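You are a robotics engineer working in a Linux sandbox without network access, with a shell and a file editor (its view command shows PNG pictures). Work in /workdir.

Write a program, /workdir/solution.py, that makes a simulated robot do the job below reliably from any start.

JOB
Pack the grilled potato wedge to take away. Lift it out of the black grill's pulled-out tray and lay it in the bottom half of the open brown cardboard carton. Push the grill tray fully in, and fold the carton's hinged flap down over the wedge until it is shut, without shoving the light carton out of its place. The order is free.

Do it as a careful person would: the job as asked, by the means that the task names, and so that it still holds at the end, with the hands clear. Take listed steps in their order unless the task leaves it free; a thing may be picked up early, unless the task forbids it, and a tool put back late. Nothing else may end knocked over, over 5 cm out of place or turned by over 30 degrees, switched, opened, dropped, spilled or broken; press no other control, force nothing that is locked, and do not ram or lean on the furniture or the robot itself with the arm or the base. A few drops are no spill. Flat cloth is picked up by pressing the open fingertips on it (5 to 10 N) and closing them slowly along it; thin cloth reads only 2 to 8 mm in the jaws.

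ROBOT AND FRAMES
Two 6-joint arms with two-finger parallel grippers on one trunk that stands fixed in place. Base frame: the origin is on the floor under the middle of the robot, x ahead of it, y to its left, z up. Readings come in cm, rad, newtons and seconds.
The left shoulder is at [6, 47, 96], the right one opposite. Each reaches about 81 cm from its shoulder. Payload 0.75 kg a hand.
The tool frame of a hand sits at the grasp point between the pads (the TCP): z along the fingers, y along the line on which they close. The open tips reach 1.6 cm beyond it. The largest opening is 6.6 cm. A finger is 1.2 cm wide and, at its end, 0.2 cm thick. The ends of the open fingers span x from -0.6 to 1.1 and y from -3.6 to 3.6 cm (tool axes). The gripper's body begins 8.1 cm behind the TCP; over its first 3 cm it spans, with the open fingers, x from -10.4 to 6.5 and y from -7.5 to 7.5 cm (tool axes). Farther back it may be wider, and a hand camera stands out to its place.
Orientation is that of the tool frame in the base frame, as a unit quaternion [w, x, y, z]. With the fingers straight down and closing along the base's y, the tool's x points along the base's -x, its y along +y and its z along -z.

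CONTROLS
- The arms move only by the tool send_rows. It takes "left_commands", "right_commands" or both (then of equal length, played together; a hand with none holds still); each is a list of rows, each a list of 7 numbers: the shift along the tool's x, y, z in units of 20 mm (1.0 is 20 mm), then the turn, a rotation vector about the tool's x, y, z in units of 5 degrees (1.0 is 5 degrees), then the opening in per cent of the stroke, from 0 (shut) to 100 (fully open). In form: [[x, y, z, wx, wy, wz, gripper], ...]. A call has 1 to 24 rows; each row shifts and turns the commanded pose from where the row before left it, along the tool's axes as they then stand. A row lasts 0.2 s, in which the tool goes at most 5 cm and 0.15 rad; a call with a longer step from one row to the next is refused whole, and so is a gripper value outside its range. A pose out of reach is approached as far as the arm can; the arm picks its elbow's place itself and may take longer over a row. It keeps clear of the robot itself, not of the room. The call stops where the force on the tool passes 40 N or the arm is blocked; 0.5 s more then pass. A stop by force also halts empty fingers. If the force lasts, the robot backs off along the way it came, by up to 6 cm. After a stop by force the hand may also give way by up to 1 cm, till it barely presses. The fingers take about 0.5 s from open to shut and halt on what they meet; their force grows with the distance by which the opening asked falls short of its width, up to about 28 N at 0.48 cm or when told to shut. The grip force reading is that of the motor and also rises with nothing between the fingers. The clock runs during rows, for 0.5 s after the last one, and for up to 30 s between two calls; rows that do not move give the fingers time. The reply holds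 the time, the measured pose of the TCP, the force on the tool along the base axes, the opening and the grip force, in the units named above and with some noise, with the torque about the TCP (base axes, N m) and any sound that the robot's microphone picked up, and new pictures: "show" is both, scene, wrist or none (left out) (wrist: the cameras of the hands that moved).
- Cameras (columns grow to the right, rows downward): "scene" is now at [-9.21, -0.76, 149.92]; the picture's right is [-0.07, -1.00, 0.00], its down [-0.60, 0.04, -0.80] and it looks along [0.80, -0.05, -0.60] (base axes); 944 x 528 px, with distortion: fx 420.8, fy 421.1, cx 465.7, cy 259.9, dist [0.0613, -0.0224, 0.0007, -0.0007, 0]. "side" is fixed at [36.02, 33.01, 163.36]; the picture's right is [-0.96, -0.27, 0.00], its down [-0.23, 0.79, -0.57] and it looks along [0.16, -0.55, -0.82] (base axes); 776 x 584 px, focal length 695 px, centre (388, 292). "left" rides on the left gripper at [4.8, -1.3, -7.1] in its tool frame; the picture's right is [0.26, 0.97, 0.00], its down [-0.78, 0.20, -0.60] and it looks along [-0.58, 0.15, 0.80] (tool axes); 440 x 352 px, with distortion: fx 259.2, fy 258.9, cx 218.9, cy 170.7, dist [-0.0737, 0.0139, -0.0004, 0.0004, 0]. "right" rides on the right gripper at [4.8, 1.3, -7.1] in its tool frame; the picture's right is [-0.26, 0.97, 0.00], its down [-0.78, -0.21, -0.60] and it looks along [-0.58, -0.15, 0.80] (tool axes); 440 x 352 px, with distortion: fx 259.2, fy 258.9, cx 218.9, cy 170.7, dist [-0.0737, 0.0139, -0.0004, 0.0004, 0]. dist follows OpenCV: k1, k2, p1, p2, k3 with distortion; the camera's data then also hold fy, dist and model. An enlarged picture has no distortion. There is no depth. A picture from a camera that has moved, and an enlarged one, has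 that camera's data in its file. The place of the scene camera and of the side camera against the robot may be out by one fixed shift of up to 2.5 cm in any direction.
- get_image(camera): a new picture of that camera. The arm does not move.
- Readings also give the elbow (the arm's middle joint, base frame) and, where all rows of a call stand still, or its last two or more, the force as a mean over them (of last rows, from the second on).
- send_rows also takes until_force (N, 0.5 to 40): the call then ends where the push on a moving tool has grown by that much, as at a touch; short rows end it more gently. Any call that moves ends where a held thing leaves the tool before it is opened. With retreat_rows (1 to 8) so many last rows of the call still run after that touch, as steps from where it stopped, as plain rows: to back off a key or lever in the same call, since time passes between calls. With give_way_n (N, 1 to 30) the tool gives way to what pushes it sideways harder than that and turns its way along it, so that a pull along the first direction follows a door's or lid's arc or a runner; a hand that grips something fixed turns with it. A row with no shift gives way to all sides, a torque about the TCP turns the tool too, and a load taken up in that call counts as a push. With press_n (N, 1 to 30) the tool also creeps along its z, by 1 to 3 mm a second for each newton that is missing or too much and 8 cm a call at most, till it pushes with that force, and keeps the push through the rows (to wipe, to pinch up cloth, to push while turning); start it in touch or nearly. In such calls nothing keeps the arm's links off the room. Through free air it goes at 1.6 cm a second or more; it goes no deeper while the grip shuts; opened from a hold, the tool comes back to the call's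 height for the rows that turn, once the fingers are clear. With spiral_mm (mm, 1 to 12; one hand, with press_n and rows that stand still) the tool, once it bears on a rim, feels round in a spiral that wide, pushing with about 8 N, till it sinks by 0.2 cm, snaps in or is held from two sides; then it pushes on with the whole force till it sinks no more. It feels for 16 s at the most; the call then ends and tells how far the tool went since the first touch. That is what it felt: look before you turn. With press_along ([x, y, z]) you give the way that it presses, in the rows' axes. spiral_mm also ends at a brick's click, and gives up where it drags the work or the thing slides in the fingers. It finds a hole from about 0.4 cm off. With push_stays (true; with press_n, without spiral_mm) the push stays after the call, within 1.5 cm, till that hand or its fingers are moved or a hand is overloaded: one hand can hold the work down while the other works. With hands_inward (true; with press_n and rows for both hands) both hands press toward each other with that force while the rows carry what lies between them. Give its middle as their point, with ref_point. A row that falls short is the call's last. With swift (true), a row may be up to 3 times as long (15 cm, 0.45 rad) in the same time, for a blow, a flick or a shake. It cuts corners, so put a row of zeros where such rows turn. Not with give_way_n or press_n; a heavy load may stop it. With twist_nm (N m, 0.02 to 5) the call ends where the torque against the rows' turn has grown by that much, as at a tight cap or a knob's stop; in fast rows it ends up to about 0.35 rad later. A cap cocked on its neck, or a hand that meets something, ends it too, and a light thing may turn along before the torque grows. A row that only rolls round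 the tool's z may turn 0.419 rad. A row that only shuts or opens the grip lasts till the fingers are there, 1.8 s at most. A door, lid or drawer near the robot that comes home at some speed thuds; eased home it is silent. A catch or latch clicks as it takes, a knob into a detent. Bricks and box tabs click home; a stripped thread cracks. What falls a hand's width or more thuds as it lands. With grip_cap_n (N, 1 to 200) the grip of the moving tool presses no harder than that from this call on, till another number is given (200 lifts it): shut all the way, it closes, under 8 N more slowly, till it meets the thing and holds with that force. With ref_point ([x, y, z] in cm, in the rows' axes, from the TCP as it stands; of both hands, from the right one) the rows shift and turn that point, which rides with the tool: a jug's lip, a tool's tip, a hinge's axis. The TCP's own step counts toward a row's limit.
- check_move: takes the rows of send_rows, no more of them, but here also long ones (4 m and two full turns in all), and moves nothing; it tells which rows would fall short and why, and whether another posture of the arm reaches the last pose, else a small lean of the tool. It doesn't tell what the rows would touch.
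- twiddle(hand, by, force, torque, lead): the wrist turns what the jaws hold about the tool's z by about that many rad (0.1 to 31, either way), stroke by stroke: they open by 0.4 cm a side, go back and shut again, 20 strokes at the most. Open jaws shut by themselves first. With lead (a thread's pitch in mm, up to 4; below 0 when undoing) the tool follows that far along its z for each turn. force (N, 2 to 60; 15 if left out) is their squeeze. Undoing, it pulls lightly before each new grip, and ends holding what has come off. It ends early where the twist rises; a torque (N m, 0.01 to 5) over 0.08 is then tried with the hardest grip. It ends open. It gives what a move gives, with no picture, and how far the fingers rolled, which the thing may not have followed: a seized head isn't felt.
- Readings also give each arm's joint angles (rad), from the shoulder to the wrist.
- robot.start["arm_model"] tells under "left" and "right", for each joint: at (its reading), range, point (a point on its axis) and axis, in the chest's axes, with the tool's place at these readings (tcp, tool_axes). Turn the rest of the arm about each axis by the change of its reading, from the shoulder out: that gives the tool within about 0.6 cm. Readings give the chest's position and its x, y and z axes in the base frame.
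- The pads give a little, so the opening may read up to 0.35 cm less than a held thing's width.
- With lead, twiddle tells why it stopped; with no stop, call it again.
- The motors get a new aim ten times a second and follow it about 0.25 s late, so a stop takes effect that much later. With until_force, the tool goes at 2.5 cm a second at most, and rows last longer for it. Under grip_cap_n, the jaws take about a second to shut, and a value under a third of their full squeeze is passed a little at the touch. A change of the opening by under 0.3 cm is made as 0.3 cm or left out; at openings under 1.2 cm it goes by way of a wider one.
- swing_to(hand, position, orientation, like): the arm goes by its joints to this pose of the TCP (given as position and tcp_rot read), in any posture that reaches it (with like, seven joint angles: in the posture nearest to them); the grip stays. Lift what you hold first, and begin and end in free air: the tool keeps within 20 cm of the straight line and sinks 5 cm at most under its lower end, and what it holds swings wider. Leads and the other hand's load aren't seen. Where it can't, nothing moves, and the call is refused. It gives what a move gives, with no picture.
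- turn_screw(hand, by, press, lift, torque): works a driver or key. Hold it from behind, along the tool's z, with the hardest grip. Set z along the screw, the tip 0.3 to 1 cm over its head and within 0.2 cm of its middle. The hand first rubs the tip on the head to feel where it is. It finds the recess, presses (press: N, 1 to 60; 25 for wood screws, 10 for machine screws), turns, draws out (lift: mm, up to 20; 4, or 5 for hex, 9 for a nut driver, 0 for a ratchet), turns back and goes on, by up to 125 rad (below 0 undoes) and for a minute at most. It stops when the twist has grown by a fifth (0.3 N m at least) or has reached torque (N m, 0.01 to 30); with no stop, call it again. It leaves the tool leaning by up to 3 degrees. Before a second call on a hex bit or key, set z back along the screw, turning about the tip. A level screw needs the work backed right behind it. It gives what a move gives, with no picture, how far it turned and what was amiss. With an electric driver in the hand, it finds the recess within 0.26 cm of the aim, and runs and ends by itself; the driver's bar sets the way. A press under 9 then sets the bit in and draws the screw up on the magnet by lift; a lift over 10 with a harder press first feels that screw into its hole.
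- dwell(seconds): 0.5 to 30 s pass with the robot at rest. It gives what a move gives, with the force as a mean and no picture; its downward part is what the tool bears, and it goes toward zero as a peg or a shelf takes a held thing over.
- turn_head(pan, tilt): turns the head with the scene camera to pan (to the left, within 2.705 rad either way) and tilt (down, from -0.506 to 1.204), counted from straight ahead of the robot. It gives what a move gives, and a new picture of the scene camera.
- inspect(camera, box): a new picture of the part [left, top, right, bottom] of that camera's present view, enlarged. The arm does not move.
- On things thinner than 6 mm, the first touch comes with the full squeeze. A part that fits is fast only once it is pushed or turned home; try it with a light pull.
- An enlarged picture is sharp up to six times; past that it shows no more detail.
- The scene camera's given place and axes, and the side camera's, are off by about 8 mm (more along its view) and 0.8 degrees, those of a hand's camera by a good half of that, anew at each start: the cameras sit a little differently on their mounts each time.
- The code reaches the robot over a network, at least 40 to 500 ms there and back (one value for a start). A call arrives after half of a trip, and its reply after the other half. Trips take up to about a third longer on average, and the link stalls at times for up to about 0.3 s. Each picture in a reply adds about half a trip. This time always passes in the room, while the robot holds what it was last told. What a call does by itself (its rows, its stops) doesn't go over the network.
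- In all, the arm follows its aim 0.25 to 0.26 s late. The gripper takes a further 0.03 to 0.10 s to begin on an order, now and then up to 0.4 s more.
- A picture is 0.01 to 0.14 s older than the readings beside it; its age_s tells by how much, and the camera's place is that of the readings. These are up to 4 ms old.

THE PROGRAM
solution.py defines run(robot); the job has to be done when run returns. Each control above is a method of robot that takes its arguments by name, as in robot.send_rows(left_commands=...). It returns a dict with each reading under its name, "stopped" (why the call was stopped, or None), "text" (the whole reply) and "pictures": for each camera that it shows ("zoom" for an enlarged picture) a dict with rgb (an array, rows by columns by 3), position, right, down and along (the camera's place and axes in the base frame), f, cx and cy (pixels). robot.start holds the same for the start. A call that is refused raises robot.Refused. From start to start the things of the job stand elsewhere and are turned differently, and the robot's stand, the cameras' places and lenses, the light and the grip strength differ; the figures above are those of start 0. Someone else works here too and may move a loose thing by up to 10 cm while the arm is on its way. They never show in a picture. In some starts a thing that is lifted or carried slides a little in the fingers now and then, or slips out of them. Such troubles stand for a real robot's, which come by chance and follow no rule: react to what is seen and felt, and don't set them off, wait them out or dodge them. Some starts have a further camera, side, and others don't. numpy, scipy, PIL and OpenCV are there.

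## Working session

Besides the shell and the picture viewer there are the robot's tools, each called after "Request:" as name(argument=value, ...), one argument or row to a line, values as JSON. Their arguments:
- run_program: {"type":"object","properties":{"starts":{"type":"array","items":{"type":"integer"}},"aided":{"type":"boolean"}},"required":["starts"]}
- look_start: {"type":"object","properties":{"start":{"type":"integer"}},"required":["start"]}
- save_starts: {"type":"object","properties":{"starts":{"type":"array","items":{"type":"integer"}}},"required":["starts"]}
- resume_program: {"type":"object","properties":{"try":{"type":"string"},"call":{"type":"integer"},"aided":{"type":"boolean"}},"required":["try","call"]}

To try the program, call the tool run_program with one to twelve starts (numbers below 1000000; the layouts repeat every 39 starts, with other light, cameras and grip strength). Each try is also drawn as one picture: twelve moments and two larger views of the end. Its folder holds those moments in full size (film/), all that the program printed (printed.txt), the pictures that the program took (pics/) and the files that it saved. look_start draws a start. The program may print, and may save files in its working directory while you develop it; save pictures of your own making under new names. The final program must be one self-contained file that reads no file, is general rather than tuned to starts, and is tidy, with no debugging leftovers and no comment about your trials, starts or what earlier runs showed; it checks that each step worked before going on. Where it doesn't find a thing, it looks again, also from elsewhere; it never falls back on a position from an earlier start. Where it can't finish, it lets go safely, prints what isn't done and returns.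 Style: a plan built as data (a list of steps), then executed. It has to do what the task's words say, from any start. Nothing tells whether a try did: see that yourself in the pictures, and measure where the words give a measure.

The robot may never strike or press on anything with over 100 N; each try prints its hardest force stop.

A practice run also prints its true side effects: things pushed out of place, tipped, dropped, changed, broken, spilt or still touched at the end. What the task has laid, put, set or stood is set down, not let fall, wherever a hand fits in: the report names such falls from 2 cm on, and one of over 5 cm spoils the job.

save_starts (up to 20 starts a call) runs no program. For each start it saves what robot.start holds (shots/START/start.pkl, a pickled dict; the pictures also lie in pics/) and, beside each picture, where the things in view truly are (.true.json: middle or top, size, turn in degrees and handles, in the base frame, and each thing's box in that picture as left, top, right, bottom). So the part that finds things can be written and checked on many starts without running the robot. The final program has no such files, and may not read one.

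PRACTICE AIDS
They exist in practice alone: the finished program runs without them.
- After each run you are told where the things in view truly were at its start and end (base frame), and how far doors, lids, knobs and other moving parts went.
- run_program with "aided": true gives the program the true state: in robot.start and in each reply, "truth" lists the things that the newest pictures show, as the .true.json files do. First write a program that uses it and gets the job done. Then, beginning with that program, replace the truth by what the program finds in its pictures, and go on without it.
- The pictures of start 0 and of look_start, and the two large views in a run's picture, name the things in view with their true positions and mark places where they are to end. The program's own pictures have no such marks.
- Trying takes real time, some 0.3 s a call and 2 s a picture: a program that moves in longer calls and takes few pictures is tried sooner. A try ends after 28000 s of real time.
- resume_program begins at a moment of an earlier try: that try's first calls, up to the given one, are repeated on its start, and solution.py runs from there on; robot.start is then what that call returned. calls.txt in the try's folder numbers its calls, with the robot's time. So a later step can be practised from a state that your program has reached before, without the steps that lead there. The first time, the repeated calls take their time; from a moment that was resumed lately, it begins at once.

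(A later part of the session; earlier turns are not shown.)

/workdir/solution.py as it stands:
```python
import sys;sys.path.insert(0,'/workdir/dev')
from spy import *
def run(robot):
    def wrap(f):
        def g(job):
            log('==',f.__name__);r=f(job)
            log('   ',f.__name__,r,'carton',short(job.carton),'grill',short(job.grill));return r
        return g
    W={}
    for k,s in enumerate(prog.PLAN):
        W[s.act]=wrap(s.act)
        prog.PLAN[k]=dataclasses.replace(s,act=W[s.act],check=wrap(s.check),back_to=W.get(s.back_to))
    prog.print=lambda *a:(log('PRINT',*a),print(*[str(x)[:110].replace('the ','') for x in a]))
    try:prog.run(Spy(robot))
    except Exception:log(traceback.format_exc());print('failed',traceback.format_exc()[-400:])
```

View /tmp/m.png

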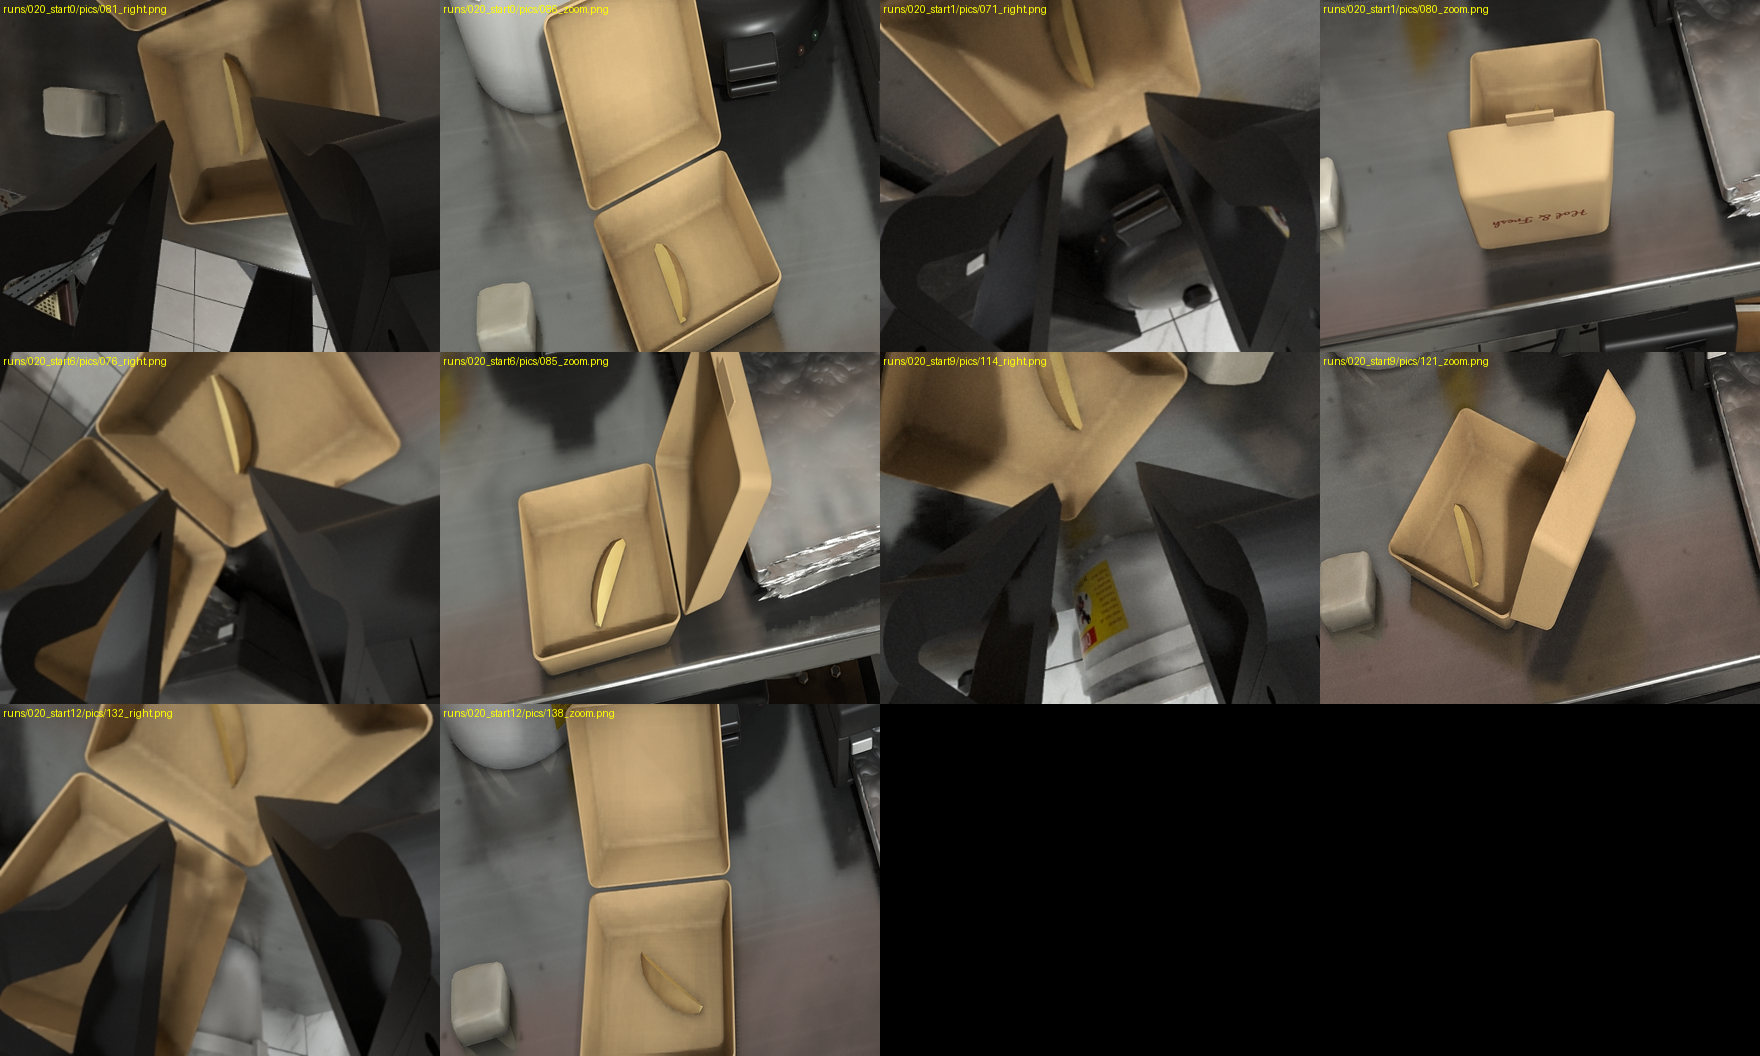

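```bash
cd /workdir; wc -l src/*; cat src/a_base.py src/b_vision.py
```

```text
  241 src/a_base.py
  315 src/b_vision.py
  275 src/c_arm.py
  223 src/d_plan.py
  174 src/e_job.py
  259 src/f_run.py
 1487 total
"""Pack a potato wedge: lay it in the carton, push the grill tray in, fold the flap shut.

Lengths are in cm and angles in rad. The world is the base frame as the scene camera sees it; each
arm learns how its own readings differ from that. A hand pose is six numbers: the place of the TCP,
the yaw of the tool's -x, and the lean of the fingers (a horizontal vector as long as the angle).
"""
import itertools
from dataclasses import dataclass, replace
from typing import Callable

import cv2
import numpy as np
from scipy.ndimage import map_coordinates
from scipy.optimize import least_squares
from scipy.spatial.transform import Rotation

X, Y, Z = np.eye(3)
FINGERS_DOWN = np.diag([-1.0, 1.0, -1.0])


class Setback(Exception):
    """A step did not go as planned; the message says what was seen or felt."""


# ---------------------------------------------------------------------------------------- geometry

def turn(vector):
    """Rotation matrices from rotation vectors."""
    vector = np.asarray(vector, float)
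    return Rotation.from_rotvec(vector.reshape(-1, 3)).as_matrix().reshape(vector.shape + (3,))


def about(axis, angle):
    return turn(np.asarray(angle, float)[..., None] * axis)


def wrap(angle):
    return (angle + np.pi) % (2 * np.pi) - np.pi


def heading(yaw):
    return np.stack([np.cos(yaw), np.sin(yaw), np.zeros_like(yaw)], -1)


def bearing(vector):
    return np.arctan2(vector[..., 1], vector[..., 0])


def length(vector):
    return np.linalg.norm(vector, axis=-1)


def choices(*options):
    """Every combination of the options, as one array for each of them."""
    return np.array(list(itertools.product(*options)), float).T


def frames(poses):
    """The tool's axes, as columns, for hand poses."""
    lean = np.stack([poses[..., 5], -poses[..., 4], np.zeros_like(poses[..., 4])], -1)
    return turn(lean) @ about(Z, poses[..., 3]) @ FINGERS_DOWN


def pose_of(place, frame):
    fingers = frame[:, 2]
    across = max(length(fingers[:2]), 1e-9)
    lean = fingers[:2] / across * np.arctan2(across, -fingers[2])
    upright = turn([lean[1], -lean[0], 0]).T @ frame
    return np.r_[place, bearing(-upright[:, 0]), lean]


def poses_at(place, yaw, pitch, roll, point):
    """Poses that put a point of the tool at a place; pitch leans along the yaw, roll across it."""
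    lean = pitch[:, None] * heading(yaw) + roll[:, None] * heading(yaw + np.pi / 2)
    poses = np.c_[np.broadcast_to(place, lean.shape), yaw, lean[:, :2]]
    poses[:, :3] -= (frames(poses) @ point[..., None])[..., 0]
    return poses


def shifted(poses, by):
    by = np.asarray(by, float)
    return poses + np.concatenate([by, np.zeros_like(by)], -1)


def between(start, end, step, swing=0.1):
    """Poses from just after start up to end, at most step and swing apart."""
    gap = end - start
    count = int(max(length(gap[:3]) / step, length(gap[3:]) / swing)) + 1
    return start + np.arange(1, count + 1)[:, None] / count * gap


@dataclass(frozen=True)
class Box:
    """Something to keep the hand away from. The fingers may touch it where their radius is under touch."""
    centre: np.ndarray
    axes: np.ndarray
    half: np.ndarray
    margin: float
    touch: float = 0.0

    @classmethod
    def spanning(cls, origin, axes, low, high, margin, touch=0.0):
        low, high = np.array(low, float), np.array(high, float)
        return cls(origin + axes @ (low + high) / 2, axes, np.abs(high - low) / 2, margin, touch)

    def distance(self, points):
        excess = np.abs((points - self.centre) @ self.axes) - self.half
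        return length(np.maximum(excess, 0)) + np.minimum(excess.max(-1), 0)


# -------------------------------------------------------------------------------------- the things

@dataclass(frozen=True)
class Carton:
    """A clamshell of two tapered halves. Yaw points from the hinge to the front wall."""
    base: np.ndarray
    yaw: float
    flap: float

    FLOOR, RIM, HEIGHT, CORNER = 5.5, 6.5, 3.6, 0.7
    HINGE, FLAP_MIDDLE, FLAP_TOP, FLAP_DEPTH = 6.62, 6.7, 5.65, 3.45
    TAB_HALF, TAB_START, TAB_END = 1.85, 12.9, 14.4
    THICKNESS = 0.25

    @property
    def axes(self):
        return about(Z, self.yaw)

    @property
    def hinge(self):
        return self.base + self.axes @ [-self.HINGE, 0, self.HEIGHT]

    @property
    def flap_axes(self):
        """Columns: away from the hinge, along the hinge, out of the flap's top."""
        return self.axes @ about(Y, -self.flap)

    @property
    def middle(self):
        return (self.base + self.hinge + self.flap_axes @ [self.FLAP_MIDDLE, 0, self.FLAP_DEPTH]) / 2

    @classmethod
    def rounded_square(cls, half, height):
        arc = heading(np.linspace(0, np.pi / 2, 4)) * cls.CORNER + [half - cls.CORNER, half - cls.CORNER, height]
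        return np.concatenate([arc * [a, b, 1] for a in (1, -1) for b in (1, -1)])

    def hulls(self):
        """Corner points of the bottom half, the flap and its tab."""
        bottom = np.r_[self.rounded_square(self.FLOOR, 0), self.rounded_square(self.RIM, self.HEIGHT)]
        flap = np.r_[self.rounded_square(self.RIM, 0), self.rounded_square(self.FLAP_TOP, self.FLAP_DEPTH)]
        tab = choices((self.TAB_START, self.TAB_END), (-self.TAB_HALF, self.TAB_HALF), (0.1, 0.25)).T
        hinge, flap_axes = self.hinge, self.flap_axes
        return [self.base + bottom @ self.axes.T,
                hinge + (flap + self.FLAP_MIDDLE * X) @ flap_axes.T,
                hinge + tab @ flap_axes.T]

    @classmethod
    def walls(cls, origin, axes, lower, upper, height, margin):
        slant = np.arctan2(upper - lower, height)
        half = np.array([0.1, max(lower, upper) - 0.3, np.hypot(upper - lower, height) / 2])
        sides = [axes @ about(Z, quarter * np.pi / 2) for quarter in range(4)]
        return [Box(origin + side @ [(lower + upper) / 2, 0, height / 2], side @ about(Y, slant), half, margin)
                for side in sides]

    def bottom_boxes(self, margin=1.8):
        return self.walls(self.base, self.axes, self.FLOOR, self.RIM, self.HEIGHT, margin)

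    def flap_boxes(self, margin=2.2):
        """The flap's top, its tab and its four walls."""
        axes, top = self.flap_axes, self.FLAP_TOP
        centre = self.hinge + axes[:, 0] * self.FLAP_MIDDLE
        return [Box.spanning(centre, axes, (-top, -top, self.FLAP_DEPTH - 0.2), (top, top, self.FLAP_DEPTH), margin),
                Box.spanning(self.hinge, axes, (self.TAB_START, -self.TAB_HALF, 0),
                             (self.TAB_END, self.TAB_HALF, 0.3), margin),
                *self.walls(centre, axes, self.RIM, top, self.FLAP_DEPTH, margin)]

    def boxes(self):
        return self.bottom_boxes() + self.flap_boxes()

    def adjusted(self, change):
        return Carton(self.base + change[:3], self.yaw + change[3], self.flap + change[4])

    def differs(self, other):
        """How far, roughly, any part lies from the same part of the other."""
        return max(length(a - b).max() for a, b in zip(self.hulls(), other.hulls()))


@dataclass(frozen=True)
class Grill:
    """Front is the foot of the middle of its front face, yaw points inward, out is the tray's travel."""
    front: np.ndarray
    yaw: float
    out: float = 0.0

    HALF_WIDTH, DEPTH, HEIGHT, SLOT, TABLE_EDGE = 19.8, 24.7, 9.2, 6.2, 20.0
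    RUNNER = (0.1, 17.55, 5.0)
    TRAY_HALF, TRAY_FLOOR, TRAY_RIM, TRAY_WALL, TRAY_LIP = 18.0, 2.0, 3.4, 1.7, 2.8

    @property
    def axes(self):
        return about(Z, self.yaw)

    def local(self, point):
        return (point - self.front) @ self.axes

    def at(self, inward, left, up):
        return self.front + self.axes @ [inward, left, up]

    def box(self, low, high, margin, touch=0.0):
        return Box.spanning(self.front, self.axes, low, high, margin, touch)

    def body_boxes(self):
        """The housing round its slot, and the waffle iron and the round pail in a row with it."""
        wide, half = self.HALF_WIDTH, self.TRAY_HALF
        return [self.box((0, -wide, self.SLOT), (self.DEPTH, wide, self.HEIGHT), 1.8),
                self.box((0, half, 0), (self.DEPTH, wide, self.HEIGHT), 1.5),
                self.box((0, -half, 0), (self.DEPTH, -wide, self.HEIGHT), 1.5),
                self.box((1, wide, 0), (self.DEPTH, wide + 21, self.HEIGHT), 1.5),
                *[Box(self.at(20.5, 50.4, 11), about(Z, sixth * np.pi / 3), np.array([9.3, 5.4, 11]), 2.0)
                  for sixth in range(3)]]

    def tray_boxes(self):
        half, wall, rim = self.TRAY_HALF, -self.out - self.TRAY_WALL, self.TRAY_RIM
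        return [self.box((wall, -half, 0), (5, half, self.TRAY_FLOOR), 1.5, touch=1.0),
                self.box((wall, half - 0.4, 0), (0, half + 0.2, rim), 0.8),
                self.box((wall, 0.4 - half, 0), (0, -half - 0.2, rim), 0.8),
                self.box((-self.out - self.TRAY_LIP, -half, 0), (wall + 0.4, half, rim), 0.8)]

    def in_tray(self, point):
        inward, left, _ = self.local(point)
        return -self.out - self.TRAY_WALL < inward < 4 and abs(left) < self.TRAY_HALF


@dataclass(frozen=True)
class Wedge:
    """Foot is the point on its support under its middle; seen is how much of its length showed."""
    foot: np.ndarray
    yaw: float
    seen: float

    LENGTH, HALF_WIDTH, HALF_HEIGHT = 6.8, 0.85, 0.6


# ------------------------------------------------------------------------------------------ vision

TAN = 0.24


class Picture:
    """A picture without distortion or colour cast, with its camera."""

    def __init__(self, data):
        rgb = data["rgb"]
        self.focal = data["f"]
        self.centre = np.array([data["cx"], data["cy"]]) - 0.5
        self.origin = np.array(data["position"], float)
        self.axes = np.array([data["right"], data["down"], data["along"]], float).T
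        if data.get("dist") is not None:
            ideal = np.array([[self.focal, 0, self.centre[0]], [0, self.focal, self.centre[1]], [0, 0, 1]])
            lens = ideal.copy()
            lens[1, 1] = data["fy"]
            rgb = cv2.undistort(rgb, lens, np.array(data["dist"], float), None, ideal)
        self.rgb = rgb
        samples = rgb[::3, ::3].reshape(-1, 3).astype(np.float32)
        samples = samples[(samples.max(1) < 245) & (samples.min(1) > 25)]
        cast = np.log(samples / samples[:, 1:2])
        grey = cast[np.abs(cast[:, 0] - cast[:, 2]) < 0.3]
        gain = np.exp(-np.median(grey, axis=0)) if len(grey) else np.ones(3, np.float32)
        image = cv2.GaussianBlur(rgb * gain, (0, 0), 0.7)
        self.light = image[..., :2].mean(2)
        self.yellow = self.light - image[..., 2]
        self.tan = self.yellow / (self.light + 20)
        self.hidden = np.zeros(rgb.shape[:2], bool)

    def project(self, points):
        local = (points - self.origin) @ self.axes
        return self.centre + self.focal * local[..., :2] / np.maximum(local[..., 2:], 0.5)

    def cast(self, pixels, height):
        """Where the rays through these pixels meet a level plane."""
        flat = (np.asarray(pixels, float) - self.centre) / self.focal
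        rays = np.concatenate([flat, np.ones_like(flat[..., :1])], -1) @ self.axes.T
        return self.origin + rays * (height - self.origin[2]) / np.minimum(rays[..., 2:], -1e-3)

    def scale(self, point):
        """Pixels to a cm at this point."""
        return self.focal / ((point - self.origin) @ self.axes[:, 2])

    def cover(self, hulls):
        mask = np.zeros(self.hidden.shape, np.uint8)
        for hull in hulls:
            cv2.fillConvexPoly(mask, cv2.convexHull(self.project(hull).round().astype(np.int32)), 1)
        return mask > 0

    def hide(self, hulls):
        """Marks the dark pixels that parts of the robot may account for."""
        dull = cv2.dilate(np.uint8((self.tan < 0.12) & (self.light < 100)), np.ones((7, 7), np.uint8))
        self.hidden |= self.cover(hulls) & (dull > 0)


def sample(image, pixels, outside=np.nan):
    return map_coordinates(image, [pixels[..., 1], pixels[..., 0]], order=1, cval=outside)


def climb(score, start, reaches, count):
    """Maximises a score of many candidates at once on ever finer grids round the best so far."""
    best = np.array(start, float)
    for stage, reach in enumerate(reaches):
        grid = best + choices(*[np.linspace(-r, r, count if r else 1) for r in reach]).T
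        values = score(grid, stage)
        best = grid[values.argmax()]
    return best, values.max()


def finger_offset(picture, half_opening):
    """How far a hand camera sits from its stated place, from the outline of the open fingers.

    The picture's camera is given in the tool frame. Returns the offset and a quality from 0 to 1.
    """
    outline = np.array([[-1.47, 0.38, -2.5], [-0.3, 0, 1.6], [0.9, 0, 1.6], [0.9, 0.2, 1.6], [1.56, 1.65, -1.5]])
    edges = [(side, (outline[[i, i + 1]] + half_opening * Y) * [1, side, 1], count)
             for side in (1, -1) for i, count in ((0, 20), (1, 8), (3, 16))]
    shade = np.log(picture.light + 15)
    blurred = [cv2.GaussianBlur(shade, (0, 0), blur) for blur in (3, 3, 1, 1)]

    def contrast(offsets, stage):
        steps = []
        for side, ends, count in edges:
            start, end = np.moveaxis(picture.project(ends - offsets[:, None]), 1, 0)
            pixels = start[:, None] + np.linspace(0.05, 0.95, count)[:, None] * (end - start)[:, None]
            outward = side * (end - start)[:, None, ::-1] * [1, -1] / length(end - start)[:, None, None]
            reach = outward * (3 if stage < 2 else 1.2)
            steps.append(sample(blurred[stage], pixels + reach) - sample(blurred[stage], pixels - reach))
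        return np.tanh(np.nan_to_num(np.concatenate(steps, 1)) / 0.3).mean(1)

    return climb(contrast, np.zeros(3), [[reach] * 3 for reach in (1.5, 0.4, 0.2, 0.06)], 11)


def silhouette(pixel_sets, spacing=4):
    """Points on the outer outline of overlapping convex shapes: two corners, a share and a normal each."""
    orders = [cv2.convexHull(np.float32(pixels), returnPoints=False)[:, 0] for pixels in pixel_sets]
    rings = [np.float32(pixels[order]) for pixels, order in zip(pixel_sets, orders)]
    found, first = [], 0
    for pixels, order, ring in zip(pixel_sets, orders, rings):
        for i, j in zip(order, np.roll(order, -1)):
            edge = pixels[j] - pixels[i]
            count = min(round(length(edge) / spacing), 150)
            normal = edge[::-1] * [1, -1] / max(length(edge), 1e-9)
            normal *= np.sign(normal @ (pixels[i] - pixels.mean(0)))
            for share in (np.arange(count) + 0.5) / max(count, 1):
                point = tuple(map(float, pixels[i] + share * edge))
                if all(cv2.pointPolygonTest(other, point, True) < -2 for other in rings if other is not ring):
                    found.append((first + i, first + j, share, *normal))
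        first += len(pixels)
    found = np.array(found).reshape(-1, 5)
    return found[:, 0].astype(int), found[:, 1].astype(int), found[:, 2:3], found[:, 3:]


def tan_edges(picture, pixels, normals, reach):
    """The edge of something tan that lies nearest along each normal, and a weight for it."""
    steps = np.arange(-reach - 3, reach + 3.01, 0.5)
    lines = pixels[:, None] + steps[:, None] * normals[:, None]
    tan, yellow, steps = sample(picture.tan, lines), sample(picture.yellow, lines), steps[6:-6]
    drop = np.nan_to_num(yellow[:, 4:-8] - yellow[:, 8:-4])
    inside, outside = np.nan_to_num(tan[:, :-12]), np.nan_to_num(tan[:, 12:], nan=9)
    visible = sample(np.float32(picture.hidden), lines[:, 6:-6], 1) < 0.5
    merit = drop * ((inside > TAN) & (outside < inside + 0.03) & visible)
    merit *= np.clip((inside - outside) / 0.12, 0.05, 1) * np.exp(-0.7 * (steps / reach) ** 2)
    rows, best = np.arange(len(pixels)), merit.argmax(1)
    near = np.clip(best[:, None] + np.arange(-3, 4), 0, len(steps) - 1)
    peak = np.maximum(drop[rows[:, None], near] - 0.5 * drop[rows, best][:, None], 0) + 1e-9
    shift = (peak * steps[near]).sum(1) / peak.sum(1)
    strength = merit[rows, best]
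    return pixels + shift[:, None] * normals, np.clip(strength / 15, 0, 1) * (strength > 3)


@dataclass(frozen=True)
class CartonFit:
    """The carton as a picture shows it; twist is the error in the camera's turn."""
    carton: Carton
    twist: np.ndarray
    matched: float
    overlap: float

    @property
    def good(self):
        return self.matched > 0.4 and self.overlap > 0.8

    @property
    def merit(self):
        return self.matched + 2 * self.overlap


def twisted_hulls(carton, twist, pivot):
    return [pivot + (hull - pivot) @ turn(twist) for hull in carton.hulls()]


def fit_carton(picture, prior, start, spread, pivot):
    """Aligns the carton's outline with the picture.

    Start and spread hold eight numbers: the change in place, yaw and flap, and the camera's twist.
    """
    def corners(change):
        return [picture.project(hull) for hull in twisted_hulls(prior.adjusted(change), change[5:], pivot)]

    change, spread = np.array(start, float), np.array(spread, float)
    weights = np.zeros(1)
    for reach in (18, 12, 7, 4, 2.5, 2):
        i, j, share, normals = silhouette(corners(change))
        if len(share) < 20:
            break

        def outline(change):
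            pixels = np.concatenate(corners(change))
            return pixels[i] * (1 - share) + pixels[j] * share

        edges, weights = tan_edges(picture, outline(change), normals, reach)
        change = least_squares(
            lambda change: np.r_[((outline(change) - edges) * normals).sum(1) * weights, 1.5 * change / spread],
            change, loss="soft_l1", f_scale=max(0.5, reach / 6), x_scale=spread, max_nfev=8).x
    carton = prior.adjusted(change)
    model = picture.cover(twisted_hulls(carton, change[5:], pivot))
    size = int(3 * picture.scale(carton.base)) | 1
    around = cv2.dilate(np.uint8(model), np.ones((size, size), np.uint8)) > 0
    tan, visible = picture.tan > TAN, around & ~picture.hidden
    overlap = (model & tan & visible).sum() / max(((model | tan) & visible).sum(), 1)
    return CartonFit(carton, change[5:], np.mean(weights > 0.3), overlap)


def slide_to_match(picture, hull_sets, shrink=4):
    """For each shape: how well it covers the tan pixels at its best place, and the shift to there."""
    evidence = np.float32(np.where(picture.tan > TAN, 1, np.where(picture.hidden, 0, -1)))
    evidence = cv2.resize(evidence, None, fx=1 / shrink, fy=1 / shrink, interpolation=cv2.INTER_AREA)
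    border = max(evidence.shape) // 3
    evidence = np.pad(evidence, border, constant_values=-0.1)
    results = []
    for hulls in hull_sets:
        shape = cv2.resize(np.float32(picture.cover(hulls)), None, fx=1 / shrink, fy=1 / shrink,
                           interpolation=cv2.INTER_AREA)
        _, merit, _, corner = cv2.minMaxLoc(cv2.matchTemplate(evidence, shape, cv2.TM_CCORR))
        results.append((merit, (np.array(corner) - border) * shrink))
    return results


def search_carton(picture, base, flaps, height_spread):
    """The best fit of a carton that is turned any way and stands near base."""
    guesses = [Carton(base, yaw, flap) for yaw in np.radians(np.arange(0, 360, 10)) for flap in flaps]
    matches = slide_to_match(picture, [guess.hulls() for guess in guesses])
    fits, tried = [], []
    for k in np.argsort([-merit for merit, _ in matches]):
        guess = guesses[k]
        if any(abs(wrap(guess.yaw - other.yaw)) < 0.3 and abs(guess.flap - other.flap) < 0.3 for other in tried):
            continue
        tried.append(guess)
        middle = guess.middle
        moved = picture.cast(picture.project(middle) + matches[k][1], middle[2]) - middle
        spread = [3, 3, height_spread, 0.3, 0.3, 1e-4, 1e-4, 1e-4]
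        fits.append(fit_carton(picture, replace(guess, base=base + moved), np.zeros(8), spread, picture.origin))
        if len(fits) == 4:
            break
    return max(fits, key=lambda fit: fit.merit)


def sight_carton(picture, carton, tcp, place_spread):
    """Fits a known carton in a hand's picture, to learn the error in the hand's place and turn."""
    spins = [picture.axes[:, 2] * angle for angle in np.linspace(-0.2, 0.2, 7)]
    matches = slide_to_match(picture, [twisted_hulls(carton, spin, tcp) for spin in spins], shrink=2)
    fits = []
    for k in np.argsort([-merit for merit, _ in matches])[:2]:
        shift = matches[k][1] / picture.scale(carton.middle)
        start = np.r_[picture.axes[:, :2] @ shift, 0, 0, spins[k]]
        fits.append(fit_carton(picture, carton, start, [place_spread] * 3 + [1e-4, 1e-4] + [0.08] * 3, tcp))
    return max(fits, key=lambda fit: fit.merit)


def tan_patches(picture, mask):
    """The pixels of each connected patch of a mask, the largest first."""
    count, labels, stats, _ = cv2.connectedComponentsWithStats(np.uint8(mask))
    order = 1 + np.argsort(-stats[1:count, cv2.CC_STAT_AREA])
    return [np.argwhere(labels == k)[:, ::-1] for k in order[:12] if stats[k, cv2.CC_STAT_AREA] >= 15]


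def grill_probes(reach):
    """Points on the grill in pairs, the first of which looks lighter, with a weight for each pair."""
    wide, deep, top = Grill.HALF_WIDTH, Grill.DEPTH, Grill.HEIGHT
    pairs = []
    for left in np.linspace(-0.9, 0.9, 14) * wide:
        pairs.append(([deep + reach, left, top], [deep - reach, left, top], 0.5))
        pairs += [([0.1, left, top], [0.1 + side * 2 * reach, left, top], 0.7) for side in (1, -1)]
    for inward in np.linspace(0.05, 0.95, 10) * deep:
        pairs.append(([inward, -wide - reach, top], [inward, -wide + reach, top], 1))
    for side, shift, beside in itertools.product((1, -1), (-0.7, 0.7), (Z * (0.8 + reach), Y * (0.6 + reach))):
        runner = np.array(Grill.RUNNER) * [1, side, 1] + shift * Y
        pairs.append((runner, runner + beside * [1, np.sign(shift), 1], 2))
    lighter, darker, weights = (np.array(column, float) for column in zip(*pairs))
    return lighter, darker, weights / weights.sum()


def locate_grill(picture, table, near=None):
    """The grill as a dark slab with two light runner ends, and a quality from 0 to 1."""
    shade = np.log(picture.light + 10)

    def placed(points, options):
        feet = np.c_[options[:, :2], np.full(len(options), table)]
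        return picture.project(feet[:, None] + points @ about(Z, -options[:, 2]))

    if near is None:
        options = choices(np.arange(30, 80, 1.5), np.arange(-60, 60, 1.5), np.arange(-0.45, 0.46, 0.075)).T
        lighter, darker, _ = grill_probes(1.5)
        edge = (lighter[:, 0] > Grill.DEPTH) | (lighter[:, 1] < -Grill.HALF_WIDTH)
        slab = choices(np.linspace(2, Grill.DEPTH - 2, 4), np.linspace(-17, 17, 6), [Grill.HEIGHT]).T
        soft = cv2.GaussianBlur(shade, (0, 0), 2)
        merit = np.concatenate([
            np.minimum(sample(soft, placed(lighter[edge], part), 0) - sample(soft, placed(darker[edge], part), 9),
                       0.7).mean(1) - 3 * sample(soft, placed(slab, part), 9).std(1)
            for part in np.array_split(options, 16)])
        start = options[merit.argmax()]
    else:
        start = np.r_[near.front[:2], near.yaw]
    scale = picture.scale(np.r_[start[:2], table])
    stages = [(grill_probes(reach), cv2.GaussianBlur(shade, (0, 0), reach * scale / 2)) for reach in (1, 0.5, 0.3)]

    def contrast(options, stage):
        (lighter, darker, weights), image = stages[stage]
        step = sample(image, placed(lighter, options)) - sample(image, placed(darker, options))
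        return np.tanh(np.nan_to_num(step) / 0.3) @ weights

    (x, y, yaw), quality = climb(contrast, start, [(3, 3, 0.12), (0.9, 0.9, 0.035), (0.4, 0.4, 0.015)], 11)
    return Grill(np.array([x, y, table]), yaw), quality


def tray_travel(picture, grill):
    """How far the tray is out, from the glints on its front rim, and how clearly they stand out."""
    travels = np.arange(-2.5, 21, 0.1)
    travel, left = choices(travels, np.linspace(-15, 15, 61))
    points = grill.front + np.c_[-travel - Grill.TRAY_LIP, left, 0 * left + Grill.TRAY_RIM] @ grill.axes.T
    pixels = picture.project(points)
    strip = sample(np.log(picture.light + 10), pixels).reshape(len(travels), -1)
    clear = sample(np.float32(picture.hidden | (picture.tan > TAN)), pixels, 1).reshape(strip.shape) < 0.5
    ripple = np.nan_to_num(np.abs(strip[2:] - strip[:-2])) * clear[1:-1]
    profile = np.convolve(ripple.sum(1) / np.maximum(clear[1:-1].sum(1), 20), np.hanning(31) / 15, "same")
    return travels[1 + profile.argmax()], profile.max()


def measure_wedge(picture, pixels, support):
    """The wedge that these pixels show if it lies on this support, else None."""
    points = picture.cast(pixels, support + Wedge.HALF_HEIGHT)[:, :2]
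    _, directions = np.linalg.eigh(np.cov(points.T))
    low, high = np.percentile(points @ directions, [0.5, 99.5], axis=0)
    width, span = high - low
    if not (3 < span < 9 and 0.9 < width < 3.8 and span > 1.4 * width):
        return None
    middle = directions @ [points.mean(0) @ directions[:, 0], (low[1] + high[1]) / 2]
    yaw = bearing(directions[:, 1])
    along, across = ((points - middle) @ about(Z, yaw)[:2, :2]).T
    return Wedge(np.r_[middle, support], wrap(yaw + np.pi * (np.polyfit(along, across, 2)[0] > 0)), span)
```

```bash
cd /workdir; cat src/c_arm.py; cat dev/build.py; cat dev/spy.py
```

```text
# ---------------------------------------------------------------------------------------- the arms

UPPER_ARM, FOREARM, HAND = 30.59, 30.0, 19.97
SHOULDER = np.array([6.0, 47.0, 0.0])
STROKE = 6.6
TIP = np.array([0.3, 0.0, 1.6])
EASY_REACH, FULL_REACH = 56.5, 59.3

# Spheres that fill a finger (x, y beyond the pad, z, radius) and the rest of the hand.
FINGER = np.array([[0.0, 0.15, 1.3, 0.3], [0.6, 0.15, 1.3, 0.3], [-0.2, 0.45, 0.4, 0.5], [0.7, 0.45, 0.4, 0.5],
                   [-0.4, 0.7, -0.6, 0.7], [0.8, 0.7, -0.6, 0.7], [-0.6, 0.95, -1.8, 0.95], [0.9, 0.95, -1.8, 0.95],
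                   [-1.0, 1.2, -3.2, 1.2], [1.1, 1.2, -3.2, 1.2], [-1.5, 1.4, -4.7, 1.5], [1.5, 1.4, -4.7, 1.5],
                   [0.0, 1.2, -6.4, 1.9]])
BODY = np.array([[x, y, -8.5, 1.8] for x in (-1.3, 1.3) for y in (-6.1, -3.1, 0, 3.1, 6.1)]
                + [[3.2, 0, -10, 2], [-5.5, 0, -11.2, 2.4], [-9.2, -0.8, -11.2, 2.9], [-9.2, 0.8, -11.2, 2.9],
                   [-1.4, 0, -11.8, 3], [0, 0, -14.5, 3.2], [0, 0, -17.3, 3.4], [0, 0, -20, 3.9]])
HAND_CAMERA = np.array([5.1, -1.3, -8.2, 1.7])


def joint_angles(wrist, frame):
    """Waist, shoulder, elbow, forearm roll, wrist pitch and wrist spin; wrist counts from the shoulder."""
    span = np.clip(length(wrist), 5, UPPER_ARM + FOREARM - 0.01)
    waist = bearing(wrist)
    shoulder = (np.arccos(wrist[..., 2] / length(wrist))
                - np.arccos((UPPER_ARM ** 2 + span ** 2 - FOREARM ** 2) / (2 * UPPER_ARM * span)))
    elbow = np.arccos((span ** 2 - UPPER_ARM ** 2 - FOREARM ** 2) / (2 * UPPER_ARM * FOREARM))
    hand = about(Y, -shoulder - elbow) @ about(Z, -waist) @ frame
    return np.stack([waist, shoulder, elbow, np.arctan2(hand[..., 1, 2], hand[..., 0, 2]),
                     np.arccos(np.clip(hand[..., 2, 2], -1, 1)), np.arctan2(hand[..., 2, 1], -hand[..., 2, 0])], -1)


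def linkage(angles):
    """Elbow, wrist and TCP, counted from the shoulder, and the tool's axes."""
    upper = about(Z, angles[..., 0]) @ about(Y, angles[..., 1])
    fore = upper @ about(Y, angles[..., 2])
    frame = fore @ about(Z, angles[..., 3]) @ about(Y, angles[..., 4]) @ about(Z, angles[..., 5])
    elbow = UPPER_ARM * upper[..., 2]
    wrist = elbow + FOREARM * fore[..., 2]
    return elbow, wrist, wrist + HAND * frame[..., 2], frame


def friction_lead(angles, way):
    """How far each joint's aim must run ahead, given the way that it last moved."""
    lead = way * np.array([0.003, 0.007, 0.009, 0.003, 0.004, 0.003])
    if way[1] < 0:
        lead[1] = -0.0008 * max(length(linkage(angles)[1][:2]) - 11, 5)
    return lead


class Arm:
    """One arm, moved in world poses. Offset, twist and mount are what it has learnt of its own errors."""

    def __init__(self, robot, side):
        self.robot, self.side = robot, side
        self.sign = 1 if side == "left" else -1
        self.anchor = np.array(robot.start["chest position"], float) + SHOULDER * [1, self.sign, 1]
        self.offset, self.twist, self.mount = np.zeros(3), np.eye(3), np.zeros(3)
        self.aligned = False
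        self.note(robot.start)
        self.opening = STROKE
        self.grip_cap = 200
        self.reset_aim()

    def note(self, reply):
        w, x, y, z = reply[f"{self.side}_tcp_rot"]
        self.read_place = np.array(reply[f"{self.side}_position"], float)
        self.read_frame = Rotation.from_quat([x, y, z, w]).as_matrix()
        self.read_angles = joint_angles(self.read_place - HAND * self.read_frame[:, 2] - self.anchor, self.read_frame)
        self.width = reply[f"{self.side}_width"]

    def reset_aim(self):
        self.aim = (self.read_place, self.read_frame)
        self.goal, self.way, self.trim = self.read_angles, np.zeros(6), np.zeros(6)

    @property
    def shoulder(self):
        return self.anchor + self.offset

    @property
    def place(self):
        return self.read_place + self.offset

    @property
    def frame(self):
        return self.twist @ self.read_frame

    @property
    def tip(self):
        return self.place + self.frame @ TIP

    @property
    def pose(self):
        return self.unwound(pose_of(self.place, self.frame))

    @property
    def rest_pose(self):
        return np.r_[self.shoulder + [29, 2 * self.sign - 5, 20], 0, 0.9, 0]

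    @property
    def parked(self):
        return length(self.place - self.rest_pose[:3]) < 3

    @property
    def holding(self):
        return self.opening == 0 and 0.5 < self.width < 2.8

    def wrists(self, poses):
        return poses[..., :3] - HAND * frames(poses)[..., 2] @ self.twist - self.shoulder

    def angles(self, poses):
        return joint_angles(self.wrists(poses), self.twist.T @ frames(poses))

    def unwound(self, poses):
        """The same poses, with the yaw that the wrist reaches without passing its end stop."""
        poses = np.array(poses, float)
        centre = bearing(self.wrists(poses))
        poses[..., 3] = centre + wrap(poses[..., 3] - centre)
        return poses

    def drawn_in(self, poses, limit=EASY_REACH + 1):
        """The poses, moved level toward the shoulder where the wrist would lie beyond the limit."""
        wrist = self.wrists(poses)
        out = length(wrist[..., :2])
        excess = np.maximum(out - np.sqrt(np.maximum(limit ** 2 - wrist[..., 2] ** 2, 1)), 0)
        return shifted(poses, -excess[..., None] * heading(bearing(wrist)))

    def strain(self, poses):
        """A cost for postures near the arm's limits; infinite beyond them."""
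        span = length(self.wrists(poses))
        _, _, _, roll, pitch, spin = np.moveaxis(np.abs(self.angles(poses)), -1, 0)
        nearness = np.stack([(span - EASY_REACH) / (FULL_REACH - EASY_REACH), (20 - span) / 6, (roll - 1.3) / 0.9,
                             (pitch - 1.95) / 0.18, (0.5 - pitch) / 0.3, (spin - 2.6) / 0.3], -1)
        return np.where(nearness.max(-1) > 1, np.inf, 2 * (np.maximum(nearness, 0) ** 2).sum(-1))

    def spheres(self, poses, opening):
        """Centres and radii of the spheres that fill the fingers, the hand and the forearm at each pose."""
        fingers = np.r_[FINGER + [0, opening / 2, 0, 0], (FINGER + [0, opening / 2, 0, 0]) * [1, -1, 1, 1]]
        hand = np.r_[fingers, BODY, [HAND_CAMERA * [1, self.sign, 1, 1]]]
        centres = poses[:, None, :3] + hand[:, :3] @ np.swapaxes(frames(poses), 1, 2)
        elbow, wrist, _, _ = linkage(self.angles(poses))
        forearm = self.shoulder + wrist[:, None] + np.linspace(0.13, 0.65, 5)[:, None] * (elbow - wrist)[:, None]
        return np.concatenate([centres, forearm], 1), np.r_[hand[:, 3], [3.6] * 5]

    def crowding(self, poses, opening, boxes, load=(), wider=1.0):
        """For each pose: 0 where every box has its margin, 1 where something touches, more where it cuts in."""
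        centres, radii = self.spheres(poses, opening)
        bulk = np.where(np.arange(len(radii)) < 2 * len(FINGER), radii, np.inf)
        if len(load):
            carried = poses[:, None, :3] + load @ np.swapaxes(frames(poses), 1, 2)
            centres = np.concatenate([centres, carried], 1)
            radii, bulk = (np.r_[values, [Wedge.HALF_HEIGHT] * len(load)] for values in (radii, bulk))
        worst = np.zeros(len(poses))
        for box in boxes:
            gaps = (box.distance(centres) - radii)[:, bulk > box.touch]
            worst = np.maximum(worst, 1 - gaps.min(1) / (box.margin * wider))
        return worst

    def shadows(self, margin):
        """Convex shapes round the whole arm as it stands, for telling what it hides in a picture."""
        centres, radii = self.spheres(self.pose[None], self.width)
        elbow, wrist, _, _ = linkage(self.read_angles)
        ball = choices(*[(-1, 0, 1)] * 3).T
        ball = ball[length(ball) > 0]
        ball /= length(ball)[:, None]
        links = [self.shoulder + np.r_[a + ball * (4.5 + margin), b + ball * (4.5 + margin)]
                 for a, b in ((0 * elbow, elbow), (elbow, wrist))]
        return [centre + ball * (radius + margin) for centre, radius in zip(centres[0], radii)] + links

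    def send(self, rows, show="none"):
        reply = self.robot.send_rows(**{f"{self.side}_commands": rows}, show=show, grip_cap_n=self.grip_cap)
        self.note(reply)
        if reply["stopped"]:
            self.reset_aim()
            raise Setback(f"the {self.side} arm was stopped: {reply['stopped']}")
        return reply

    def rest(self, count, show="none"):
        return self.send([[0.0] * 6 + [100 * self.opening / STROKE]] * count, show)

    def rows_to(self, angles):
        """The rows that take the aim to these joint angles, allowing for friction."""
        moving = np.abs(angles - self.goal) > 3e-4
        self.way = np.where(moving, np.sign(angles - self.goal), self.way)
        self.goal = angles
        _, _, place, frame = linkage(angles + friction_lead(angles, self.way) + self.trim)
        return self.rows_for(place + self.anchor, frame)

    def rows_for(self, place, frame):
        shift, swing = place - self.aim[0], Rotation.from_matrix(self.aim[1].T @ frame).as_rotvec()
        count = int(max(length(shift) / 4.5, length(swing) / 0.14)) + 1
        rows = [[*((self.aim[1] @ turn(swing * k / count)).T @ shift / count / 2),
                 *(np.degrees(swing) / count / 5), 100 * self.opening / STROKE] for k in range(count)]
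        self.aim = (place, frame)
        return np.array(rows).tolist()

    def relax(self):
        """Takes the aim back to where the hand is, so that it touches without pressing."""
        rows = self.rows_for(self.read_place, self.read_frame)
        self.reset_aim()
        self.send(rows)

    def follow(self, poses, learn=True):
        """Moves through the poses, a row each. In free air, what is left over trims later aims."""
        if np.isinf(self.strain(poses[-1:])).any() and length(self.wrists(poses[-1])) > FULL_REACH + 0.8:
            raise Setback(f"a pose lies beyond the {self.side} arm's reach")
        self.goal = self.read_angles if learn else self.goal
        rows = [row for angles in self.angles(poses) for row in self.rows_to(angles)]
        for first in range(0, len(rows), 24):
            self.send(rows[first:first + 24])
        if learn:
            self.trim = np.clip(self.trim + 0.7 * wrap(self.goal - self.read_angles), -0.03, 0.03)

    def glide(self, pose, step=1.0, stride=2.5):
        """A straight, careful move in short calls that ends close to the pose."""
        for stop in between(self.pose, self.unwound(pose), stride, 0.3):
            self.follow(between(self.pose, stop, step))
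        self.settle(pose)

    def settle(self, pose, within=0.25):
        for _ in range(3):
            if length(self.place - pose[:3]) > within:
                self.follow(pose[None])

    def feel(self, pose, direction, free, limit, step=0.2):
        """Creeps on from a pose until something halts the hand; returns how far it got, or None.

        Within the free distance only a firm halt counts.
        """
        start, reached = (self.place - pose[:3]) @ direction, 0.0
        for ahead in np.arange(1, round(limit / step) + 3) * step:
            self.follow(shifted(pose, direction * (start + ahead))[None], learn=False)
            before, reached = reached, (self.place - pose[:3]) @ direction - start
            if reached - before < 0.4 * step and ahead - reached > (0.6 * step if start + reached > free else 0.8):
                self.relax()
                return start + reached
        return None

    def grip(self, opening, cap=200):
        self.opening, self.grip_cap = opening, cap
        self.rest(6 if cap < 8 else 2)

    def view(self):
        """A picture of the hand's camera, which is given in the tool frame."""
        picture = Picture(self.rest(1, show="wrist")["pictures"][self.side])
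        picture.origin = (picture.origin - self.read_place) @ self.read_frame + self.mount
        picture.axes = self.read_frame.T @ picture.axes
        return picture

    def look(self):
        """A picture of the hand's camera, which is placed in the world."""
        picture = self.view()
        picture.origin = self.place + self.frame @ picture.origin
        picture.axes = self.frame @ picture.axes
        picture.hide(self.shadows(0.4)[:2 * len(FINGER)])
        return picture

    def travel(self, pose, boxes, top, load=()):
        """Goes up, across and down to a pose, no higher than it takes to keep clear."""
        start, end = self.pose, self.unwound(pose)
        limit = max(EASY_REACH + 1, length(self.wrists(np.array([start, end]))).max())
        routes = []
        for height in np.r_[np.arange(min(start[2], end[2]), top, 1.5), top]:
            corners = [start] + [shifted(p, Z * max(height - p[2], 0)) for p in (start, end)] + [end]
            legs = [self.drawn_in(between(a, b, 2.0), limit) for a, b in zip(corners, corners[1:])
                    if length(a - b) > 0.01]
            path = np.concatenate(legs or [end[None]])
            crowd = self.crowding(path, max(self.opening, self.width), boxes, load, wider=1.7)
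            awkward = np.isinf(self.strain(path)).sum()
            routes.append((20 * crowd.max() ** 2 + (crowd ** 2).sum() + 0.1 * height + 0.5 * awkward, len(routes), legs))
        for leg in min(routes)[2]:
            for part in np.array_split(leg, len(leg) // 12 + 1):
                self.follow(part)
        self.settle(end)
import sys
parts=['a_base.py','b_vision.py','c_arm.py','d_plan.py','e_job.py']
src=''.join(open('/workdir/src/'+f).read() for f in parts)
import os
if os.path.exists('/workdir/src/f_run.py'):src+=open('/workdir/src/f_run.py').read()
open('/workdir/dev/prog.py','w').write(src)
if len(sys.argv)>1 and sys.argv[1]=='final':open('/workdir/solution.py','w').write(src)
elif len(sys.argv)>1:open('/workdir/solution.py','w').write(open('/workdir/dev/'+sys.argv[1]).read())
"""dev harness: wraps robot and prog functions to log to log.txt / log.pkl"""
import sys,pickle,time,traceback,functools,dataclasses
sys.path.insert(0,'/workdir/dev')
import numpy as np, prog
np.set_printoptions(precision=2,suppress=True,linewidth=220)
LOG=open('log.txt','w');TRUTH={};CALLS=[0]
def log(*a):print(*a,file=LOG,flush=True)
class Spy:
    def __init__(s,robot):
        s._r=robot;s.start=robot.start;s.Refused=robot.Refused;s.last={};s.note('start',robot.start,{})
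    def note(s,name,r,kw):
        extra=[l for l in r['text'].split('\n') if not l.startswith(('left_','right_','chest','head','clock','right joints','left joints')) and l.strip()] if name=='send_rows' else []
        for t in r.get('truth',[]) or []:TRUTH['floor' if 'top' in t else t['name']]=t
        st=[]
        for n,k in(('potato wedge','centre'),('floor','top'),('floor','yaw'),('burger box lid','now'),('grill tray','now')):
            if n in TRUTH and s.last.get((n,k))!=TRUTH[n][k]:s.last[n,k]=TRUTH[n][k];st.append(f'{n[-5:]}.{k}={TRUTH[n][k]}')
        h='left' if 'left_commands' in kw else 'right'
        if name=='send_rows':log(f'  #{CALLS[0]} {r["clock"]} {h[0]} n{len(kw[h+"_commands"])}',np.array(r[h+'_position']),'F',np.array(r[h+'_ft_force']).round(),'w',r[h+'_width'],r[h+'_grip_force'],r['stopped'] or '',extra or '',*st)
        else:log(f'  #{CALLS[0]} {name}',*st)
    def __getattr__(s,name):
        f=getattr(s._r,name)
        def g(**kw):
            r=f(**kw);CALLS[0]+=1;s.note(name,r,kw);return r
        return g
def short(v):
    if dataclasses.is_dataclass(v):return type(v).__name__+'('+', '.join(short(getattr(v,f.name)) for f in dataclasses.fields(v))+')'
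    if isinstance(v,(tuple,list)):return '('+', '.join(short(x) for x in v)+')'
    if isinstance(v,(float,np.floating)):return f'{v:.2f}'
    return str(v)
def trace(owner,*names):
    for name in names:
        def mk(f,name):
            @functools.wraps(f)
            def g(*a,**k):
                t=time.process_time()
                try:r=f(*a,**k)
                except Exception as e:log('!',name,repr(e));raise
                log('>',name,short(r),f'[{time.process_time()-t:.1f}s]');return r
            return g
        if hasattr(owner,name):setattr(owner,name,mk(getattr(owner,name),name))
trace(prog,'finger_offset','search_carton','sight_carton','locate_grill','tray_travel','plan_grasp','plan_view','approach','plan_catch','plan_slide','plan_push')
trace(prog.Job,'carton_stays','wedge_in','wedge_on_floor');trace(prog.Arm,'feel')
_pf=prog.plan_folding
def pf(arm,c,b,f):
    r=_pf(arm,c,b,f);log('> plan_folding',arm.side,f,round(r[0],2),r[1][0],r[1][-1]);return r
prog.plan_folding=pf
_pc=prog.plan_carry
def pc(arm,end,*a):
    r=_pc(arm,end,*a);log('> plan_carry',len(r),r[0],r[len(r)//2],r[-1],'end',end,'offset',arm.offset);return r
prog.plan_carry=pc
```

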